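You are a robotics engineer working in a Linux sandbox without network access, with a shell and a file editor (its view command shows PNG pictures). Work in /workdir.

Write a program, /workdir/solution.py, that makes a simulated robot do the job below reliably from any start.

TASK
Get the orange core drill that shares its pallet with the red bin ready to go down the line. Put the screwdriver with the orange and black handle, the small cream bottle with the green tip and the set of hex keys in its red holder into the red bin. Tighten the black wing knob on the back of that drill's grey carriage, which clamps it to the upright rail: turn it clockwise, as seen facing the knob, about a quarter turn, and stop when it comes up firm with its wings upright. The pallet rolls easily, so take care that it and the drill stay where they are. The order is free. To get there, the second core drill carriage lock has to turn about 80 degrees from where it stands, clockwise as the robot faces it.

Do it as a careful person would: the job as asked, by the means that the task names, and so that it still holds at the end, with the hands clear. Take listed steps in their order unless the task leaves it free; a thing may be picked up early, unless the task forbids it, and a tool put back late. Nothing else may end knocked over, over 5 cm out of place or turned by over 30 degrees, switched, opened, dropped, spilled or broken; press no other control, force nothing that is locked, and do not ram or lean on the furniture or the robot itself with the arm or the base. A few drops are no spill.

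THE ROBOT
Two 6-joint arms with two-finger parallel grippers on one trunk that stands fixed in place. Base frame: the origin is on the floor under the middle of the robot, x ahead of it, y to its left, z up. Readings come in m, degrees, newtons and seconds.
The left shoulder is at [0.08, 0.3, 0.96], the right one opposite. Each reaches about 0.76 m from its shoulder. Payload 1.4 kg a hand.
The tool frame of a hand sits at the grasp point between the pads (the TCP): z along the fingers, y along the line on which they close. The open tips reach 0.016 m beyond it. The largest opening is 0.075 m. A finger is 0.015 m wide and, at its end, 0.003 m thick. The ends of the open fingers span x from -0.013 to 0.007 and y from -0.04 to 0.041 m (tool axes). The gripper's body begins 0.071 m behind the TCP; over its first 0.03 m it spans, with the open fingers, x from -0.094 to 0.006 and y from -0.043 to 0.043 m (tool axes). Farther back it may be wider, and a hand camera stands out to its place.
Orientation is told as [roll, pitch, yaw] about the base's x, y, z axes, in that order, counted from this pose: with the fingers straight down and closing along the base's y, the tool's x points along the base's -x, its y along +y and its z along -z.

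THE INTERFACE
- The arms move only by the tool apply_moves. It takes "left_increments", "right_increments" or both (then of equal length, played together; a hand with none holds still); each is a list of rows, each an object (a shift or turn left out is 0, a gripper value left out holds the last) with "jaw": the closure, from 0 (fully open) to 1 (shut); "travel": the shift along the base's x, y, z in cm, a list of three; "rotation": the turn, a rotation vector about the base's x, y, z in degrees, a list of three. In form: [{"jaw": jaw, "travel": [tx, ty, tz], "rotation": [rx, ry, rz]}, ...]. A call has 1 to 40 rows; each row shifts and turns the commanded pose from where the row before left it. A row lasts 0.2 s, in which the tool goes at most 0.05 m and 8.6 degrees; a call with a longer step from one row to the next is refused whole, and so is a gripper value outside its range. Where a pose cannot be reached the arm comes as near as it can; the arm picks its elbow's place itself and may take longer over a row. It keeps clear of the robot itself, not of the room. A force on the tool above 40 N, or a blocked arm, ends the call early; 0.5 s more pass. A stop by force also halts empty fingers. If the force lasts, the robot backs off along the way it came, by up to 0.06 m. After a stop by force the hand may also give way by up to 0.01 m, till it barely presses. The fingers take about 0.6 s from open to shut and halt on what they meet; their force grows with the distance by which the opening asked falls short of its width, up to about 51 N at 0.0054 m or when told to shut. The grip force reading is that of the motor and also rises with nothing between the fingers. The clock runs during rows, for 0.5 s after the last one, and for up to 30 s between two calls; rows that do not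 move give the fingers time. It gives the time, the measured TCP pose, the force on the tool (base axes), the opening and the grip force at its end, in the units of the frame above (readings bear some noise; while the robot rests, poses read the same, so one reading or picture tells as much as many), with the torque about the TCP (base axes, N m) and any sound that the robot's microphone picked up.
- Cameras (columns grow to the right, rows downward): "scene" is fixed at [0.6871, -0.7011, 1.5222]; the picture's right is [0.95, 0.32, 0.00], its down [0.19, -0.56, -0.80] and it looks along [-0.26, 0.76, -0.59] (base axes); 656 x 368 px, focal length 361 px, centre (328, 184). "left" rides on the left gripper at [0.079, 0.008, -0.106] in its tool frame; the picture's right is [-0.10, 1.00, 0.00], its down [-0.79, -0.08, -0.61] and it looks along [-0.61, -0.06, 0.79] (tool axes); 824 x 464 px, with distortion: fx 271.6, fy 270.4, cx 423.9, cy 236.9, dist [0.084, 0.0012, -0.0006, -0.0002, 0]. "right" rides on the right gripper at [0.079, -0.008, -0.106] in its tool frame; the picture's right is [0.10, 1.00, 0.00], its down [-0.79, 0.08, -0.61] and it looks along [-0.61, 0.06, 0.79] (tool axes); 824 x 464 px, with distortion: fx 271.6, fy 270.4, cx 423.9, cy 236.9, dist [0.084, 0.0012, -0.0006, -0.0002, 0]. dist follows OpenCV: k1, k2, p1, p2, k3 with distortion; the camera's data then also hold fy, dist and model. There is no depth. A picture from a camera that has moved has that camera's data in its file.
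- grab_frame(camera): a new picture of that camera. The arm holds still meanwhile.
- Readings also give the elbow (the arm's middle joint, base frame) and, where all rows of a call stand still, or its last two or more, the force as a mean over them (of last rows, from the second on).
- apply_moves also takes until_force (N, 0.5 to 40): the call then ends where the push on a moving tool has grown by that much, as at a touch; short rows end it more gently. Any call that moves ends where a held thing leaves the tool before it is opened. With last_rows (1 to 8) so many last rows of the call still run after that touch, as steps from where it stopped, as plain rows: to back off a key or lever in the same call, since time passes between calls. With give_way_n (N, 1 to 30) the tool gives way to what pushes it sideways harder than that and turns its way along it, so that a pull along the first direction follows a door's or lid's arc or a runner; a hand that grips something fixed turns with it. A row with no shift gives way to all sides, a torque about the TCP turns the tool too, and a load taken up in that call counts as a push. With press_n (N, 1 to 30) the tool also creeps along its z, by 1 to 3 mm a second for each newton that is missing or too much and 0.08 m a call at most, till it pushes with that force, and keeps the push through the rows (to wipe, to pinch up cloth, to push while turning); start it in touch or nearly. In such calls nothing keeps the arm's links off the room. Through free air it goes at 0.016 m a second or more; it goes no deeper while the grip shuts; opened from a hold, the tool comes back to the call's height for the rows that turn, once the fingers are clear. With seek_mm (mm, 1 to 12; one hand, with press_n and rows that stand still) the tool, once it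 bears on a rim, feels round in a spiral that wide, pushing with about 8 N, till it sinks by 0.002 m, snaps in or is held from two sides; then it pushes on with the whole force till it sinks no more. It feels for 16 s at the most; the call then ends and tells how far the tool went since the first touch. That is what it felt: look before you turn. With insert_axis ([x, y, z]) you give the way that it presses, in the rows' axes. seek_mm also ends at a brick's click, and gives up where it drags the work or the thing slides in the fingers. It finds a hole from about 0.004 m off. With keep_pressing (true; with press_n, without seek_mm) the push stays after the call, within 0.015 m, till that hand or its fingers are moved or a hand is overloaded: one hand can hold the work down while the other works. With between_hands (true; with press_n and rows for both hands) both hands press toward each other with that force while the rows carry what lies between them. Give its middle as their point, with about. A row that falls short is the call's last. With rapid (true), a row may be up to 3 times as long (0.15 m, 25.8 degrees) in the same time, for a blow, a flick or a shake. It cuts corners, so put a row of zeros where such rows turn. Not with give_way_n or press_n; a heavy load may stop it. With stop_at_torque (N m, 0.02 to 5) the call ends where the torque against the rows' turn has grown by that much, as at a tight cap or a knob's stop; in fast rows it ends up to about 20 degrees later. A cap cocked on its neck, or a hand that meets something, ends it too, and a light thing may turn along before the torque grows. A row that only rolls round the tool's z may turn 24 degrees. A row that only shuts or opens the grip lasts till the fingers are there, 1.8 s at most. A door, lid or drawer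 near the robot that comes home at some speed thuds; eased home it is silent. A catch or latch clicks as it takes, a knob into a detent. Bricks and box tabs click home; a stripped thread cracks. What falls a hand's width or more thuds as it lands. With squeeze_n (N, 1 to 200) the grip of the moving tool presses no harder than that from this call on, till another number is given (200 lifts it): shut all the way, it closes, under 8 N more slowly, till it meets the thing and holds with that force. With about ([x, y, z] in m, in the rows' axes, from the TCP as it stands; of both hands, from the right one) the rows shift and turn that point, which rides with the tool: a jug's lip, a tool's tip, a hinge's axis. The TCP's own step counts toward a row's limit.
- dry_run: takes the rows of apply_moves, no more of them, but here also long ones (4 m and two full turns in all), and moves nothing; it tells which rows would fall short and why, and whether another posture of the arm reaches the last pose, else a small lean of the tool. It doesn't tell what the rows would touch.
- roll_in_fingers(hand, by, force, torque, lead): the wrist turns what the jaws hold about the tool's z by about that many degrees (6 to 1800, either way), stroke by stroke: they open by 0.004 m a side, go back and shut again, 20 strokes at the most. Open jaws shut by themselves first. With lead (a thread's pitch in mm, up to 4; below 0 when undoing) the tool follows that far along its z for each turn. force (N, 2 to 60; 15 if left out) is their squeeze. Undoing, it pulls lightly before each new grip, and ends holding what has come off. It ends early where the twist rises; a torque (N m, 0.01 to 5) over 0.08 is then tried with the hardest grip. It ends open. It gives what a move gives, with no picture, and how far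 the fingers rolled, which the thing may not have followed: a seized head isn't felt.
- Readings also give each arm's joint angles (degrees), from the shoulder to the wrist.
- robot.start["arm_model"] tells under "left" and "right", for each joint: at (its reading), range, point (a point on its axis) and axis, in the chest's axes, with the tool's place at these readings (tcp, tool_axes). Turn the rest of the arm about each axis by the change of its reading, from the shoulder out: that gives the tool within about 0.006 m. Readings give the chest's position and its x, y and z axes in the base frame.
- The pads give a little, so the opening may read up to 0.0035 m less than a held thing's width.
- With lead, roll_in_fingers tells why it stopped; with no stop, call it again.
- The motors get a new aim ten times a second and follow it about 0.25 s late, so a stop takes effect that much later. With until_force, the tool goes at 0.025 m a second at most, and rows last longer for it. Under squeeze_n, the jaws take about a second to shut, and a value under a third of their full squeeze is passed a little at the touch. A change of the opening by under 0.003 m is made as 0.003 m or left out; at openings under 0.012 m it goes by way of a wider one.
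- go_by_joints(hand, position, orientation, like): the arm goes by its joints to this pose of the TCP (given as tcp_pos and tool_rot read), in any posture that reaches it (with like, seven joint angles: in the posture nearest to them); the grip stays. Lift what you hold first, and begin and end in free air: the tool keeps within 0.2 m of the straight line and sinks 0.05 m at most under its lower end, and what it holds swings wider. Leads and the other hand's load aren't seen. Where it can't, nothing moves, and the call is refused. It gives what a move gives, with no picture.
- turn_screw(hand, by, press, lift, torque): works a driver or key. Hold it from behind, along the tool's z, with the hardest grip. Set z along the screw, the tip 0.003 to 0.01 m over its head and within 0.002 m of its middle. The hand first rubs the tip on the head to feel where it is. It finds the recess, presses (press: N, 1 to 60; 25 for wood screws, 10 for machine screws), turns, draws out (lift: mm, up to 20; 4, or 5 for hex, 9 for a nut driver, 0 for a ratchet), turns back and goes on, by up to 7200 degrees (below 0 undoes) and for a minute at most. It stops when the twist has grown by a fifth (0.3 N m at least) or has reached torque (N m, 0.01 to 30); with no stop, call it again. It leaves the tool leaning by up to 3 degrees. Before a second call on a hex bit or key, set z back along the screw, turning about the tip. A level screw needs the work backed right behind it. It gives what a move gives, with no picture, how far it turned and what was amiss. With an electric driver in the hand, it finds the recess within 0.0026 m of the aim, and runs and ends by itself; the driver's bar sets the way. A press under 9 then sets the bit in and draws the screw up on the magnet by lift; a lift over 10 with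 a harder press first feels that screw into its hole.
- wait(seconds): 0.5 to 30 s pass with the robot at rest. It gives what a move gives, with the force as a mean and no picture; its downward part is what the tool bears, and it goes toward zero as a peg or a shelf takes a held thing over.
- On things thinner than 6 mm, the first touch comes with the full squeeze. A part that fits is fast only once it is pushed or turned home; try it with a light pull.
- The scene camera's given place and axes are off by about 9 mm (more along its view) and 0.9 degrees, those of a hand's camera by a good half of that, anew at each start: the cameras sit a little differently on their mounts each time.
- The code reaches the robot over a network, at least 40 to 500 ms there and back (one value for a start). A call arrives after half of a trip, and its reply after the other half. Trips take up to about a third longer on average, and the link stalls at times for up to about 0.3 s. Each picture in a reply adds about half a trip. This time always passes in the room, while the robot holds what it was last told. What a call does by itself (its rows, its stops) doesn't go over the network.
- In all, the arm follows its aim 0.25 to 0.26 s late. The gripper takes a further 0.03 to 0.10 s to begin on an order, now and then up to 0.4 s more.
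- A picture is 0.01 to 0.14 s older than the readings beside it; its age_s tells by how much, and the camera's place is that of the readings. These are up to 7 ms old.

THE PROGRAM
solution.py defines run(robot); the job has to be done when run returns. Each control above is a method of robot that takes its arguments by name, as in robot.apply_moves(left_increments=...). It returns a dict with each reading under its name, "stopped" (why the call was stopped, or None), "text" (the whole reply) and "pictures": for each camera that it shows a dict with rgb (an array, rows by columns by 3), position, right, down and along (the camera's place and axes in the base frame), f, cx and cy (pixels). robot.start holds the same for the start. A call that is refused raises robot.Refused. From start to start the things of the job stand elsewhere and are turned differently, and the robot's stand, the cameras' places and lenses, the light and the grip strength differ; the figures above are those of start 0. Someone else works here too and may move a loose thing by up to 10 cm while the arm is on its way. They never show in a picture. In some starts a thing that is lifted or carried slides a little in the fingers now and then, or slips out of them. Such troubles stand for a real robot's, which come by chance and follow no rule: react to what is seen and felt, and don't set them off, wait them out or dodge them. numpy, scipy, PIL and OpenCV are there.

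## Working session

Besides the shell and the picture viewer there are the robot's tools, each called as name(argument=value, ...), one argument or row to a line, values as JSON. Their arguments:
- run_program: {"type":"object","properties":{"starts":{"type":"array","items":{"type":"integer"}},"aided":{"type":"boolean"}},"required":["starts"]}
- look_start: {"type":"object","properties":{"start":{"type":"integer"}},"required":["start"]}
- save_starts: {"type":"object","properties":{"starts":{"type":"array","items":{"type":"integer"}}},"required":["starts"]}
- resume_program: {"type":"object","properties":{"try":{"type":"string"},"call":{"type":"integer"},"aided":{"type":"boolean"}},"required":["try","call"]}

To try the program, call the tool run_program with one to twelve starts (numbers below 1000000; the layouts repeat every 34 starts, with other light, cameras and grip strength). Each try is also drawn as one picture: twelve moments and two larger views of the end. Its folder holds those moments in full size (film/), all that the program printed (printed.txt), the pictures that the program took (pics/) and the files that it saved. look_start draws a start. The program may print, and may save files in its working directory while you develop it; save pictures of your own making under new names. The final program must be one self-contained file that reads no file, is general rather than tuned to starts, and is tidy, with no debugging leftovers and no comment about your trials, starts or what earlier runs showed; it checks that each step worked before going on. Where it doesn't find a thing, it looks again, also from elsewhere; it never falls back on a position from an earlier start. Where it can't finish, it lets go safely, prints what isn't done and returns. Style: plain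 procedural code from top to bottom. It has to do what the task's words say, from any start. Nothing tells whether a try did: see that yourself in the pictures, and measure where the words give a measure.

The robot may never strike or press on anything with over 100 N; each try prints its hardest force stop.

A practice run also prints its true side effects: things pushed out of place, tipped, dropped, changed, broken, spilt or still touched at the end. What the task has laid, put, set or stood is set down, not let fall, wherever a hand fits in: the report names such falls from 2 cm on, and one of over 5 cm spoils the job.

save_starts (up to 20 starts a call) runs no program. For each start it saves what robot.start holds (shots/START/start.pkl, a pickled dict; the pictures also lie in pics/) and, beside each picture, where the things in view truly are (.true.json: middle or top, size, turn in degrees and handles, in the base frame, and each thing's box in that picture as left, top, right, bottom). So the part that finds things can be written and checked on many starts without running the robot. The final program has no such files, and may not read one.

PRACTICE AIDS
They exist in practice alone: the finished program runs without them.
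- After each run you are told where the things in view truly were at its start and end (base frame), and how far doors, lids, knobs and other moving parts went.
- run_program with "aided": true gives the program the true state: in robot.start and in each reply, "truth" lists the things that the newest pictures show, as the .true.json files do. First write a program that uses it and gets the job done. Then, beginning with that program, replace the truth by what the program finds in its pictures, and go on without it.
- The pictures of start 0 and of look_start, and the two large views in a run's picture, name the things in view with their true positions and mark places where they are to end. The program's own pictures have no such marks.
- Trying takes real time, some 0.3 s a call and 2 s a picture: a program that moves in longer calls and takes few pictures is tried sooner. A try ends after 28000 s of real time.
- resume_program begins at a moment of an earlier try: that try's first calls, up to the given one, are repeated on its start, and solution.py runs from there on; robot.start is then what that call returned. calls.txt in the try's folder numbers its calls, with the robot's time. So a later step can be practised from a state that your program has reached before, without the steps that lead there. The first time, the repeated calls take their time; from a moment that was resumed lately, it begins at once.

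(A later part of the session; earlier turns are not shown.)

```bash
cd /workdir && ls -la . src dev && cat src/10_geometry.py
```

```text
.:
total 40
drwxr-xr-x  9 agent agent 4096 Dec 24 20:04 .
drwxr-xr-x 22 root  root  4096 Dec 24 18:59 ..
drwxr-xr-x  2 agent agent 4096 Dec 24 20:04 dev
drwxr-xr-x  2 agent agent 4096 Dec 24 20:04 out
drwxr-xr-x  2 agent agent 4096 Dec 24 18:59 pics
drwxr-xr-x 10 agent agent 4096 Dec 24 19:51 runs
drwxr-xr-x 42 agent agent 4096 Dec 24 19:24 shots
-rw-r--r--  1 agent agent 3230 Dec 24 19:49 solution.py
drwxr-xr-x  2 agent agent 4096 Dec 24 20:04 src
drwxr-xr-x  3 agent agent 4096 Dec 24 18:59 start0

dev:
total 76
drwxr-xr-x 2 agent agent 4096 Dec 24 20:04 .
drwxr-xr-x 9 agent agent 4096 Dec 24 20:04 ..
-rw-r--r-- 1 agent agent 2204 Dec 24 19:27 base.py
-rw-r--r-- 1 agent agent  718 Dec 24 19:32 cam.py
-rw-r--r-- 1 agent agent 1925 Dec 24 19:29 e1.py
-rw-r--r-- 1 agent agent 1597 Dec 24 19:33 e2.py
-rw-r--r-- 1 agent agent 1026 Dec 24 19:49 e3.py
-rw-r--r-- 1 agent agent 3644 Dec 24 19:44 errfit.py
-rw-r--r-- 1 agent agent 3961 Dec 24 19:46 find.py
-rw-r--r-- 1 agent agent 1190 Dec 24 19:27 kin.py
-rw-r--r-- 1 agent agent  773 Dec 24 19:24 lay.py
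-rw-r--r-- 1 agent agent  705 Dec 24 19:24 mont.py
-rw-r--r-- 1 agent agent 1474 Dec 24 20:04 plantest.py
-rw-r--r-- 1 agent agent 4705 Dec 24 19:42 reg.py
-rw-r--r-- 1 agent agent 2262 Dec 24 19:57 t.py
-rw-r--r-- 1 agent agent 2307 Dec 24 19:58 t2.py
-rw-r--r-- 1 agent agent  362 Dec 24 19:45 truth.py

src:
total 36
drwxr-xr-x 2 agent agent  4096 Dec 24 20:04 .
drwxr-xr-x 9 agent agent  4096 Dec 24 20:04 ..
-rw-r--r-- 1 agent agent  6697 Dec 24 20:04 10_geometry.py
-rw-r--r-- 1 agent agent  7913 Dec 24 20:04 20_things.py
-rw-r--r-- 1 agent agent 12195 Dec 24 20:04 40_planning.py
"""Puts the screwdriver, the hex keys and the bottle into the red bin, and tightens the wing knob.

The arms' readings are some degrees off, so the program first calibrates them by matching the
texture of the pallet's mat between its pictures. Things are found by fitting painted shapes to
those pictures. Each thing is then gripped, carried and set down, by way of a second place on the
pallet where one hand can't do it all. Lengths are in m and angles in radians; a pose is a 4 x 4
matrix, and most functions take a stack of poses as well as a single one.
"""
from types import SimpleNamespace

import cv2
import numpy as np
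from numpy.linalg import inv, norm
from scipy.spatial.transform import Rotation

X, Y, Z = np.eye(3)
DEG = np.pi / 180
rng = np.random.default_rng(0)


# ---------------------------------------------------------------- poses

def turn(vector):
    """The rotation matrix of a rotation vector."""
    vector = np.array(vector, float)
    return Rotation.from_rotvec(vector.reshape(-1, 3)).as_matrix().reshape(vector.shape + (3,))


def about(axis, angle):
    return turn(np.multiply.outer(angle, axis))


def frame(position=(0, 0, 0), axes=np.eye(3)):
    position = np.asarray(position, float)
    pose = np.zeros(np.broadcast_shapes(position.shape[:-1], axes.shape[:-2]) + (4, 4))
    pose[..., :3, :3], pose[..., :3, 3], pose[..., 3, 3] = axes, position, 1
    return pose


def nudged(pose, step):
    """The pose shifted by step[:3] and turned about its own origin by step[3:]."""
    return frame(pose[..., :3, 3] + step[..., :3], turn(step[..., 3:]) @ pose[..., :3, :3])


def difference(new, old):
    """The step that nudges old onto new."""
    axes = new[..., :3, :3] @ old[..., :3, :3].swapaxes(-1, -2)
    spin = Rotation.from_matrix(axes.reshape(-1, 3, 3)).as_rotvec().reshape(axes.shape[:-1])
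    return np.concatenate([new[..., :3, 3] - old[..., :3, 3], spin], -1)


def placed(pose, points):
    """Points of the pose's own frame, in the frame around it."""
    return points @ pose[..., :3, :3].swapaxes(-1, -2) + pose[..., None, :3, 3]


def unit(vector):
    return vector / np.maximum(norm(vector, axis=-1, keepdims=True), 1e-9)


def swing(old, new):
    """The shortest turn that takes the direction old to new."""
    return about(unit(np.cross(old, new)), np.arccos(np.clip(unit(old) @ unit(new), -1, 1)))


def hand_axes(heading, tilt, roll=0.0):
    """The tool's axes with the fingers tilted from straight down toward a heading."""
    return about(Z, heading) @ about(Y, np.pi - tilt) @ about(Z, roll)


# ---------------------------------------------------------------- the arms

HANDS = {"left": 1, "right": -1}
SHOULDER, UPPER_ARM, WRIST = 0.02, 0.264, 0.074
FOREARM = np.array([-0.06, 0, 0.245])
WRIST_TO_TCP = np.array([0.044, 0, 0.1663])
STRAIGHT_ELBOW = np.arctan2(-FOREARM[0], FOREARM[2])
LOWEST = np.array([-148, -88, 20, -88, -88, -118]) * DEG
HIGHEST = np.array([148, 118, 175, 88, 88, 118]) * DEG
FULL_OPENING = 0.075

# What may be amiss with an arm: six joint offsets, then the shift and turn of its camera's
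# mount and of its base. These are their usual sizes, and that of the play in each picture.
FLAW_SIZE = np.r_[np.array([0.5, 0.7, 0.5, 2.3, 2.0, 2.3]) * DEG,
                  [0.004] * 3, [0.45 * DEG] * 3, [0.006] * 3, [0.8 * DEG] * 3]
PLAY_SIZE = 0.12 * DEG
NO_FLAWS = np.zeros(18)


def arm_base(hand, flaws):
    middle = np.array([0.5, 0, 0.75])
    return nudged(frame(middle), flaws[..., 12:]) @ frame([0.06, 0.3 * HANDS[hand], 0.96] - middle)


def arm_frames(hand, flaws, joints):
    """The poses of the elbow, the wrist and the tool at these joint readings."""
    a = np.moveaxis(joints + flaws[..., :6], -1, 0)
    shoulder = (arm_base(hand, flaws) @ frame(axes=about(Z, a[0]))
                @ frame(SHOULDER * X, about(Y, a[1])))
    elbow = shoulder @ frame(UPPER_ARM * Z, about(Y, a[2]))
    wrist = elbow @ frame(FOREARM, about(Y, a[3]))
    tool = wrist @ frame(WRIST * Z, about(X, a[4]) @ about(Z, a[5])) @ frame(WRIST_TO_TCP)
    return elbow, wrist, tool


def tool_pose(hand, flaws, joints):
    return arm_frames(hand, flaws, joints)[2]


def joints_for(hand, flaws, tool):
    """The joint readings that put the tool there; out of reach, the elbow comes out straight."""
    hub = inv(arm_base(hand, flaws)) @ tool @ frame(-WRIST_TO_TCP)
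    x, y, z = np.moveaxis(hub[..., :3, 3], -1, 0)
    heading = np.arctan2(y, x)
    axes = about(Z, -heading) @ hub[..., :3, :3]
    pitch = np.arctan2(axes[..., 0, 2], axes[..., 2, 2]) % (2 * np.pi)
    sideways = np.arcsin(np.clip(-axes[..., 1, 2], -1, 1))
    roll = np.arctan2(axes[..., 1, 0], axes[..., 1, 1])
    out, up = np.hypot(x, y) - SHOULDER - WRIST * np.sin(pitch), z - WRIST * np.cos(pitch)
    fore = norm(FOREARM)
    bend = np.arccos(np.clip((out**2 + up**2 - UPPER_ARM**2 - fore**2) / (2 * UPPER_ARM * fore), -1, 1))
    lift = np.arctan2(out, up) - np.arctan2(fore * np.sin(bend), UPPER_ARM + fore * np.cos(bend))
    elbow = bend + STRAIGHT_ELBOW
    return np.stack([heading, lift, elbow, pitch - lift - elbow, sideways, roll], -1) - flaws[:6]


# One finger's edges as seen from its pad, and balls (x, y, z, radius) that cover the rest.
FINGER = np.array([[x, y, z] for z, back, thick in (
    (0.016, -0.009, 0.003), (0.003, -0.018, 0.005), (-0.012, -0.028, 0.008), (-0.025, -0.040, 0.013),
    (-0.038, -0.053, 0.019), (-0.052, -0.068, 0.024), (-0.071, -0.088, 0.024))
    for x, y in ((0.006, 0), (0.006, thick), (back / 2, thick * 0.8), (back, 0.002))])
PALM = np.array([[x, y, -0.081, 0.02] for x in (-0.076, -0.044, -0.012) for y in (-0.028, 0, 0.028)]
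                + [[-0.044, 0, z, 0.036] for z in (-0.115, -0.14, -0.17)]
                + [[x, 0, -0.122, 0.009] for x in (0.0, 0.018, 0.036, 0.054, 0.07)]
                + [[0.088, 0, -0.117, 0.022]])
WRIST_BALLS = np.array([[0, 0, 0, 0.048], [-0.03, 0, 0.035, 0.035], [-0.065, 0, 0.07, 0.042]])
FOREARM_BALLS = np.array([[0, 0, 0, 0.055]] + [[-0.06, 0, z, 0.04] for z in (0.06, 0.12, 0.18)])
ARM_RADII = np.r_[np.zeros(2 * len(FINGER)), PALM[:, 3], WRIST_BALLS[:, 3], FOREARM_BALLS[:, 3]]


def finger_points(opening):
    """Both fingers' edges in the tool's frame."""
    finger = FINGER + np.multiply.outer(np.asarray(opening) / 2, Y)[..., None, :]
    return np.concatenate([finger, finger * [1, -1, 1]], -2)


def arm_points(hand, flaws, joints, opening):
    """The middles of the balls of ARM_RADII."""
    elbow, wrist, tool = arm_frames(hand, flaws, joints)
    return np.concatenate([placed(tool, finger_points(opening)), placed(tool, PALM[:, :3]),
                           placed(wrist, WRIST_BALLS[:, :3]), placed(elbow, FOREARM_BALLS[:, :3])], -2)
```

```bash
cd /workdir && cat src/20_things.py && cat src/40_planning.py
```

```text
# ---------------------------------------------------------------- the things

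MAT_Z = 0.72
BIN_SIZE = np.array([0.2, 0.14, 0.07])
BIN_WALL = 0.003
BIN_ROOM = BIN_SIZE[:2] / 2 - BIN_WALL
KNOB_HEIGHT = 0.374
TO_PUT_AWAY = ("screwdriver", "hex keys", "bottle")

# What a pixel can look like, and how well each paint (a row) agrees with that.
DARK, GREY, PALE, RED, BIN_RED, ORANGE, YELLOW, GREEN, TEAL, BLUE = range(10)
PLASTIC, HOLDER, KEYS, HANDLE, RUBBER, STEEL, CREAM, NOZZLE, CASTING, BLACK = range(10)
AGREEMENT = np.array([
    [-1.0, -0.8, -0.1, 1.0, 1.0, 0.0, 0.0, -0.2, -0.7, -0.2],
    [-1.0, -0.8, -0.3, 1.0, 0.0, 0.0, -0.2, -0.3, -0.7, -0.3],
    [-0.6, 0.0, 0.6, -0.6, -0.6, 0.5, 1.0, 0.8, 0.3, 1.0],
    [-0.8, -0.7, 0.0, -0.4, -0.6, 1.0, 0.6, -0.2, -0.7, -0.3],
    [0.0, 0.0, -0.1, -0.2, -0.3, -0.4, -0.3, -0.1, -0.3, -0.3],
    [-0.2, 0.6, 1.0, -0.2, -0.2, -0.2, -0.2, -0.2, -0.2, 0.0],
    [-1.0, -0.1, 1.0, -0.7, -0.7, 0.0, 0.2, -0.3, -0.7, -0.3],
    [-0.8, -0.8, -0.5, -0.8, -0.8, -0.8, -0.5, 1.0, 0.3, -0.8],
    [-0.7, 0.7, 1.0, -0.1, -0.1, -0.1, 0.0, -0.1, -0.7, 0.0],
    [1.0, 1.0, 1.0, 0.0, 0.0, 0.0, 0.0, 0.0, 0.0, 0.0]], np.float32)


def round_skin(profile, step):
    """Rows of point, normal and paint on a shape turned about x, from (x, radius, paint) in mm."""
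    rows = []
    for (x0, r0, paint), (x1, r1, _) in zip(profile, profile[1:]):
        slant = np.hypot(x1 - x0, r1 - r0)
        i = np.arange(int(np.pi * (r0 + r1) * slant / step**2) + 1)
        share = (i + 0.5) / len(i)
        if r0 != r1:
            share = (np.sqrt(r0**2 + share * (r1**2 - r0**2)) - r0) / (r1 - r0)
        outward = np.c_[0 * i, np.cos(2.39996 * i), np.sin(2.39996 * i)]
        points = np.outer(x0 + share * (x1 - x0), X) + outward * (r0 + share * (r1 - r0))[:, None]
        rows.append(np.c_[points / 1000, (outward * (x1 - x0) + X * (r0 - r1)) / slant, 0 * i + paint])
    return np.vstack(rows)


def box_skin(middle, size, paint, step, faces=(X, Y, Z, -X, -Y, -Z)):
    """Rows of point, normal and paint on the faces of a box given in mm."""
    rows = []
    for face in faces:
        axis = np.abs(face).argmax()
        i = np.arange(int(np.prod(size) / size[axis] / step**2) + 1)
        spread = np.roll(np.c_[0 * i, (i + 0.5) / len(i) - 0.5, i * 0.618034 % 1 - 0.5], axis, 1)
        rows.append(np.c_[((spread + face / 2) * size + middle) / 1000, np.tile([*face, paint], (len(i), 1))])
    return np.vstack(rows)


# Each thing's long axis is its x. skin: its look; solids: boxes (middle, half size, rounding) that
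# it fills; cue: the paint and the colours to seek it by; rests: the ways it can lie, as it is
# best set down first; span: where along x to grip it.
LYING, STANDING, ON_ITS_SIDE = np.eye(3), about(Y, -np.pi / 2), about(X, np.pi / 2)
THINGS = {
    "bin": SimpleNamespace(
        skin=box_skin((0, 0, 0), BIN_SIZE * 1000, PLASTIC, 8),
        solids=[((0, 0, 0), BIN_SIZE / 2, 0)],
        cue=(PLASTIC, [RED, BIN_RED]), rests=[LYING]),
    "drill": SimpleNamespace(
        skin=np.vstack([box_skin((116, 0, 20), (176, 150, 24), CASTING, 10),
                        box_skin((68, 0, 58), (70, 66, 52), CASTING, 10, (X, Y, -X, -Y)),
                        box_skin((62, 0, 160), (48, 48, 152), CASTING, 10, (X, Y, -X, -Y))]
                       + [box_skin((34, y, 15), (28, 28, 30), CASTING, 10) for y in (-67, 67)]),
        solids=[((0.116, 0, 0.04), (0.085, 0.07, 0.028), 0.015), ((0.065, 0, 0.4), (0.04, 0.033, 0.42), 0),
                ((0.09, 0.012, KNOB_HEIGHT), (0.07, 0.055, 0.095), 0), ((0.23, 0, 0.4), (0.11, 0.08, 0.24), 0),
                ((0.006, 0, KNOB_HEIGHT), (0.016, 0.019, 0.019), 0)],
        cue=(CASTING, [GREY, PALE]), rests=[LYING]),
    "bottle": SimpleNamespace(
        skin=round_skin([(-62.5, 0, CREAM), (-62.5, 19, CREAM), (14, 19, CREAM), (26, 8, NOZZLE),
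                         (62.5, 3, NOZZLE), (62.5, 0, NOZZLE)], 4),
        solids=[((-0.021, 0, 0), (0.029, 0.003, 0.003), 0.016), ((0.04, 0, 0), (0.017, 0, 0), 0.007)],
        cue=(NOZZLE, [GREEN]), rests=[STANDING, LYING], span=(-0.025, 0.006), squeeze=25),
    "hex keys": SimpleNamespace(
        skin=np.vstack([box_skin((0, 0, 0), (105, 36, 28), HOLDER, 3.5, (Y, -Y)),
                        box_skin((-10, 0, 0), (74, 28, 22), KEYS, 3.5, (Z, -Z))]
                       + [box_skin((0, y, 0), (105, 4, 28), HOLDER, 3.5, (X, Z, -X, -Z)) for y in (-16, 16)]),
        solids=[((0, 0, 0), (0.0525, 0.018, 0.014), 0)],
        cue=(KEYS, [RED, YELLOW, BLUE]), rests=[LYING, ON_ITS_SIDE], span=(-0.04, 0.04), squeeze=40),
    "screwdriver": SimpleNamespace(
        skin=round_skin([(-102, 0, HANDLE), (-101, 9, HANDLE), (-93, 15, HANDLE), (-83, 16, RUBBER),
                         (-55, 15.5, RUBBER), (-25, 13, HANDLE), (-2, 13.5, HANDLE), (2, 9, HANDLE),
                         (3, 2.7, STEEL), (89, 2.7, RUBBER), (102, 1, RUBBER)], 3),
        solids=[((-0.05, 0, 0), (0.037, 0, 0), 0.0165), ((0.05, 0, 0), (0.05, 0, 0), 0.003)],
        cue=(HANDLE, [ORANGE]), rests=[LYING], span=(-0.078, -0.035), squeeze=40),
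}
KNOB_SKIN = box_skin((0, 0, 0), (16, 36, 6), BLACK, 1.5)


def outline(name):
    """A few well spread points of a thing's surface, in its own frame."""
    points = THINGS[name].skin[:, :3]
    chosen = [points[:, 0].argmax()]
    apart = norm(points - points[chosen[0]], axis=1)
    while apart.max() > 0.011:
        chosen.append(apart.argmax())
        apart = np.minimum(apart, norm(points - points[chosen[-1]], axis=1))
    return points[chosen]


OUTLINE = {name: outline(name) for name in TO_PUT_AWAY}


def extent(name, axes):
    """The lowest and highest coordinates of a thing's surface about its origin, turned so."""
    points = THINGS[name].skin[:, :3] @ axes.swapaxes(-1, -2)
    return points.min(-2), points.max(-2)


def solids(name, pose):
    return [(pose @ frame(middle), np.array(half), rounding) for middle, half, rounding in THINGS[name].solids]


def bin_walls(pose, thickness):
    """The bin's four walls as solids, grown outward to this thickness."""
    walls = []
    for axis in (0, 1):
        half = np.r_[BIN_ROOM + thickness, BIN_SIZE[2] / 2]
        half[axis] = thickness / 2
        for side in (-1, 1):
            walls.append((pose @ frame(np.eye(3)[axis] * side * (BIN_ROOM[axis] + thickness / 2)), half, 0))
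    return walls


def distance(points, boxes):
    """How far each point is from the nearest solid."""
    flat = points.reshape(-1, 3).T.astype(np.float32)
    nearest = np.ones(flat.shape[1], np.float32)
    for pose, half, rounding in boxes:
        back = inv(pose).astype(np.float32)
        outside = np.maximum(np.abs(back[:3, :3] @ flat + back[:3, 3:]) - np.float32(half)[:, None], 0)
        nearest = np.minimum(nearest, np.sqrt((outside * outside).sum(0)) - rounding)
    return nearest.reshape(points.shape[:-1])


def hidden(eye, points, boxes):
    """Whether a solid lies between the eye and each point."""
    blocked = np.zeros(len(points), bool)
    for pose, half, rounding in boxes:
        start = placed(inv(pose), eye[None])
        way = placed(inv(pose), points) - start + 1e-9
        ends = (np.multiply.outer([-1, 1], half + rounding)[:, None] - start) / way
        enter, leave = ends.min(0).max(-1), ends.max(0).min(-1)
        blocked |= (enter < leave) & (enter < 1) & (leave > 0)
    return blocked


def over_bin(job, pose):
    """Whether a pose's origin is within the bin's walls, at any height."""
    return bool(np.all(np.abs((inv(job.pose["bin"]) @ pose)[:2, 3]) < BIN_ROOM))


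def in_bin(job, name):
    """Whether a thing is known to be down in the bin with no part of it over a wall."""
    if name in job.lost or name == job.held:
        return False
    points = placed(inv(job.pose["bin"]) @ job.pose[name], OUTLINE[name])
    return bool(np.all(np.abs(points[:, :2]) < BIN_SIZE[:2] / 2 + 0.004) and points[:, 2].min() < 0.01)


# ---------------------------------------------------------------- choosing grips and places

HOVER = 0.09
RELEASE_GAP = 0.006
RELAY_COST = 2.0
PARKED = np.array([25, 10, 105, 45, 0, 0]) * DEG


def obstacles(job, hand, without=(), into_bin=False):
    """The solids that a hand has to keep clear of, the other arm included."""
    boxes = []
    for name, pose in job.pose.items():
        if name == "bin" and into_bin:
            boxes += bin_walls(pose, 0.025)
        elif name not in without and name != job.held:
            boxes += solids(name, pose)
    other = "left" if hand == "right" else "right"
    elbow, _, tool = arm_frames(other, job.flaws[other], job.joints[other])
    return boxes + [(tool @ frame([-0.01, 0, -0.125]), np.array([0.125, 0.055, 0.145]), 0),
                    (elbow @ frame([-0.04, 0, 0.12]), np.array([0, 0, 0.14]), 0.06)]


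def tightness(margin, ample, least):
    """A cost that is 1 at an ample margin, grows as the margin shrinks, and is endless under the least."""
    return np.where(margin > least, (ample / np.maximum(margin, least))**2, np.inf)


def joint_cost(joints):
    margin = np.minimum(joints - LOWEST, HIGHEST - joints) * [1, 1, 0.4, 1, 1, 1]
    return tightness(margin.min(-1), 7 * DEG, 2.5 * DEG)


def arm_clearance(job, hand, joints, opening, boxes):
    """How near the arm comes to the solids or the mat; the fingers may come close to the mat."""
    points = arm_points(hand, job.flaws[hand], joints, opening)
    over_mat = points[..., 2] - MAT_Z + np.where(ARM_RADII > 0, -0.004, 0.012)
    return (np.minimum(distance(points, boxes), over_mat) - ARM_RADII).min(-1)


def raised(tool, height):
    """The tool lifted as straight up as it can go with a thing staying between its fingers."""
    across = tool[..., :3, 1]
    return frame(tool[..., :3, 3] + unit(Z - across * across[..., 2:]) * height, tool[..., :3, :3])


def visit_cost(job, hand, tools, openings, boxes, cost, tries=1500):
    """The given costs plus that of coming down to each tool pose; only the most hopeful are tried."""
    low = joints_for(hand, job.flaws[hand], tools)
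    high = joints_for(hand, job.flaws[hand], raised(tools, HOVER))
    cost = cost + np.maximum(joint_cost(low), joint_cost(high))
    tried = np.argsort(cost + rng.uniform(0, 3, len(cost)))[:tries]
    tried = tried[np.isfinite(cost[tried])]
    total = np.full(len(cost), np.inf)
    if len(tried):
        room = np.minimum(arm_clearance(job, hand, low[tried], openings[tried], boxes),
                          arm_clearance(job, hand, high[tried], openings[tried], boxes) - 0.006)
        total[tried] = cost[tried] + tightness(room, 0.007, 0.002)
    return total


def seated(in_hand):
    """Where a thing lies in the tool's frame once the shutting fingers have squared and centred it."""
    axis = in_hand[..., :3, 0]
    along = -(in_hand[..., :3, 3] * axis).sum(-1, keepdims=True)
    pinched = (in_hand[..., :3, 3] + along * axis) * [1, 0, 1]
    square = unit(axis * [1, 0, 1])
    return frame(pinched - along * square, turn(np.cross(axis, square)) @ in_hand[..., :3, :3])


def sample_grips(name, pose, count):
    """Random ways to grip a thing: its pose in the tool's frame, its width, the opening and a cost."""
    thing, axis = THINGS[name], pose[:3, 0]
    along, tilt = rng.uniform(*thing.span, count), rng.uniform(-35, 75, count) * DEG
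    if axis[2] > 0.7:
        axes, cost = hand_axes(rng.uniform(-np.pi, np.pi, count), tilt), 0
    else:
        awry = rng.random(count) < 0.4
        skew = rng.uniform(-30, 30, count) * DEG * awry
        lean = rng.uniform(-1, 1, count) * (6 if name == "hex keys" else 16) * DEG * awry
        heading = np.arctan2(axis[1], axis[0]) + np.pi * rng.integers(2, size=count) + skew
        axes = about(Z, heading) @ about(X, lean) @ about(Y, np.pi - tilt)
        cost = (skew / (12 * DEG))**2 + (lean / (12 * DEG))**2
    level = swing(axis, Z) @ pose[:3, :3] if axis[2] > 0.7 else about(Z, -np.arctan2(axis[1], axis[0])) @ pose[:3, :3]
    low, high = extent(name, level)
    width = np.full(count, high[1] - low[1])
    opening = np.minimum(width + 2 * rng.choice([0.007, 0.011, 0.016], count), FULL_OPENING)
    tools = frame(pose[:3, 3] + np.outer(along, axis) + 0.003 * axes[..., 0], axes)
    floor = pose[2, 3] + extent(name, pose[:3, :3])[0][2]
    rise = np.maximum(floor + 0.003 - placed(tools, finger_points(opening))[..., 2].min(-1), 0)
    tools = raised(tools, rise[:, None])
    own = solids(name, pose)
    room = np.minimum(distance(placed(tools, finger_points(opening)), own).min(-1),
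                      (distance(placed(tools, PALM[:, :3]), own) - PALM[:, 3]).min(-1))
    cost = (cost + tightness(room, 0.006, 0.003) + (rise / 0.009)**4 + (tilt / (80 * DEG))**2
            + ((along - np.mean(thing.span)) / 0.03)**2)
    return SimpleNamespace(grip=inv(tools) @ pose, width=width, opening=opening, cost=cost)


def set_down_axes(name, pose):
    """The ways to set a thing down that now lies so, each with a cost."""
    axis = pose[:3, 0]
    flat = swing(axis, axis * [1, 1, 0]) @ pose[:3, :3]
    if name != "bottle":
        return [(flat, 0)]
    return [(swing(axis, Z) @ pose[:3, :3], 0)] + ([(flat, 6)] if axis[2] < 0.7 else [])


def sample_bin_spots(job, name, rests, count=1500):
    """Random poses for a thing down in the bin, clear of the walls and of what is in it, with costs."""
    spots, costs = [], []
    others = [box for other in TO_PUT_AWAY if other != name for box in solids(other, job.pose[other])]
    for rest, cost in rests:
        axes = about(Z, np.arange(0, 360, 2) * DEG) @ rest
        pick = rng.integers(len(axes), size=3 * count)
        low, high = (end[pick] for end in extent(name, axes))
        slack = BIN_ROOM - (high - low)[:, :2] / 2
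        off = rng.uniform(-1, 1, slack.shape) * np.maximum(slack - 0.005, 0)
        standing = abs(rest[2, 0]) > 0.7
        drop = rng.choice([0, 0, 0.008, 0.016, 0.034], len(pick)) * (not standing)
        height = BIN_WALL + 0.0015 - BIN_SIZE[2] / 2 - low[:, 2] + drop
        poses = job.pose["bin"] @ frame(np.c_[off - (high + low)[:, :2] / 2, height], axes[pick])
        room = np.minimum((slack - np.abs(off)).min(-1), distance(placed(poses, OUTLINE[name]), others).min(-1))
        spots.append(poses)
        costs.append(cost + tightness(room, 0.009, 0.002) + (drop / 0.008)**2)
    return fittest(np.concatenate(spots), np.concatenate(costs), count)


def sample_pallet_spots(job, name, rests, count=200):
    """Random poses for a thing on a free part of the pallet, with costs."""
    rest, cost = rests[0]
    corner, size = np.array([-0.235, -0.3]), np.array([0.3, 0.58])
    place = np.c_[corner + rng.random((8 * count, 2)) * size, np.zeros(8 * count)]
    height = 0.0015 - extent(name, rest)[0][2]
    poses = job.pose["drill"] @ frame(place + height * Z, about(Z, rng.uniform(-np.pi, np.pi, len(place))) @ rest)
    points = placed(poses, OUTLINE[name])
    others = [box for other, pose in job.pose.items() if other != name for box in solids(other, pose)]
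    to_edge = (placed(inv(job.pose["drill"]), points)[..., :2] - corner + 0.025).min((1, 2))
    room = np.minimum(distance(points, others).min(-1), to_edge)
    return fittest(poses, cost + tightness(room, 0.02, 0.01), count)


def fittest(poses, costs, count):
    keep = np.argsort(costs + rng.uniform(0, 2, len(costs)))[:count]
    keep = keep[np.isfinite(costs[keep])]
    return SimpleNamespace(pose=poses[keep], cost=costs[keep])


def pair_up(job, hand, name, grips, spots, into_bin, count=20000, tries=2000):
    """Random pairs of a grip and a spot, with the cost of both and of setting the thing down so."""
    usable = np.argsort(grips.cost)[:600]
    usable = usable[np.isfinite(grips.cost[usable])]
    if not len(usable) or not len(spots.cost):
        return np.zeros(1, int), np.zeros(1, int), np.full(1, np.inf)
    count = min(count, 4 * len(usable) * len(spots.cost))
    grip, spot = rng.choice(usable, count), rng.integers(len(spots.cost), size=count)
    tools = spots.pose[spot] @ inv(seated(grips.grip))[grip]
    cost = visit_cost(job, hand, tools, grips.width[grip] + 2 * RELEASE_GAP, obstacles(job, hand, [name], into_bin),
                      grips.cost[grip] + spots.cost[spot], tries)
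    return grip, spot, cost


def possible_picks(job, hand, name, without=()):
    """Random grips on a thing where it lies, with the cost of taking it so included."""
    pose = job.pose[name]
    grips = sample_grips(name, pose, 3000)
    boxes = obstacles(job, hand, [name, *without], over_bin(job, pose))
    grips.cost = visit_cost(job, hand, pose @ inv(grips.grip), grips.opening, boxes, grips.cost)
    return grips


def relay_spots(job, name, rests, bin_spots):
    """Spots on the pallet, each with the cost of getting the thing from there into the bin."""
    spots = sample_pallet_spots(job, name, rests)
    onward = 25 + 50 * norm(spots.pose[:, :2, 3] - job.pose["bin"][:2, 3], axis=1)
    for hand in HANDS:
        grips = sample_grips(name, frame(axes=rests[0][0]), 1000)
        grip, _, cost = pair_up(job, hand, name, grips, bin_spots, True)
        grips.cost = np.full(len(grips.cost), np.inf)
        np.minimum.at(grips.cost, grip, cost)
        grips.cost[np.argsort(grips.cost)[80:]] = np.inf
        grips.width = grips.opening - 2 * RELEASE_GAP
        _, spot, cost = pair_up(job, hand, name, grips, spots, False, tries=4000)
        np.minimum.at(onward, spot, cost)
    spots.cost = spots.cost + onward + RELAY_COST * (1 + 2 * job.relays[name])
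    return spots


def best_pair(job, name, picks, spots, into_bin):
    """The cheapest hand, grip and spot."""
    best = SimpleNamespace(cost=np.inf)
    for hand, grips in picks.items():
        grip, spot, cost = pair_up(job, hand, name, grips, spots, into_bin)
        i = cost.argmin()
        if cost[i] < best.cost:
            best = SimpleNamespace(name=name, hand=hand, grip=grips.grip[grip[i]], width=grips.width[grip[i]],
                                   opening=grips.opening[grip[i]], spot=spots.pose[spot[i]],
                                   into_bin=into_bin, cost=cost[i])
    return best


def plan_toward_bin(job, name, picks):
    """The best way to put a thing into the bin, or else to a spot from which that can be done."""
    rests = set_down_axes(name, job.pose[name])
    bin_spots = sample_bin_spots(job, name, rests)
    direct = best_pair(job, name, picks, bin_spots, True)
    if direct.cost < 6:
        return direct
    relay = best_pair(job, name, picks, relay_spots(job, name, rests, bin_spots), False)
    return min(direct, relay, key=lambda plan: plan.cost)


def plan_aside(job, name, picks, away_from):
    """The best way to move a thing well away from another, and toward the bin."""
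    spots = sample_pallet_spots(job, name, set_down_axes(name, job.pose[name]), 600)
    apart = distance(spots.pose[:, :3, 3], solids(away_from, job.pose[away_from]))
    near_bin = distance(spots.pose[:, :3, 3], solids("bin", job.pose["bin"]))
    spots.cost = spots.cost + tightness(apart, 0.12, 0.06) + tightness(near_bin, 0.05, 0.02) + 5 * near_bin
    return best_pair(job, name, picks, spots, False)


def plan_next(job, to_do):
    """The next thing to move, and how. The long screwdriver goes in first and the tall bottle last."""
    fallback = SimpleNamespace(cost=np.inf)
    for name in to_do:
        picks = {hand: possible_picks(job, hand, name) for hand in HANDS}
        ease = min(grips.cost.min() for grips in picks.values())
        for other in to_do if ease > 7 else ():
            if other == name or job.relays[other] > 2:
                continue
            if min(possible_picks(job, hand, name, [other]).cost.min() for hand in HANDS) < ease - 4:
                aside = plan_aside(job, other, {hand: possible_picks(job, hand, other) for hand in HANDS}, name)
                if aside.cost < min(ease + 3, 25):
                    return aside
        plan = plan_toward_bin(job, name, picks)
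        if plan.cost < 60:
            return plan
        fallback = min(fallback, plan, key=lambda plan: plan.cost)
    return fallback if np.isfinite(fallback.cost) else None
```

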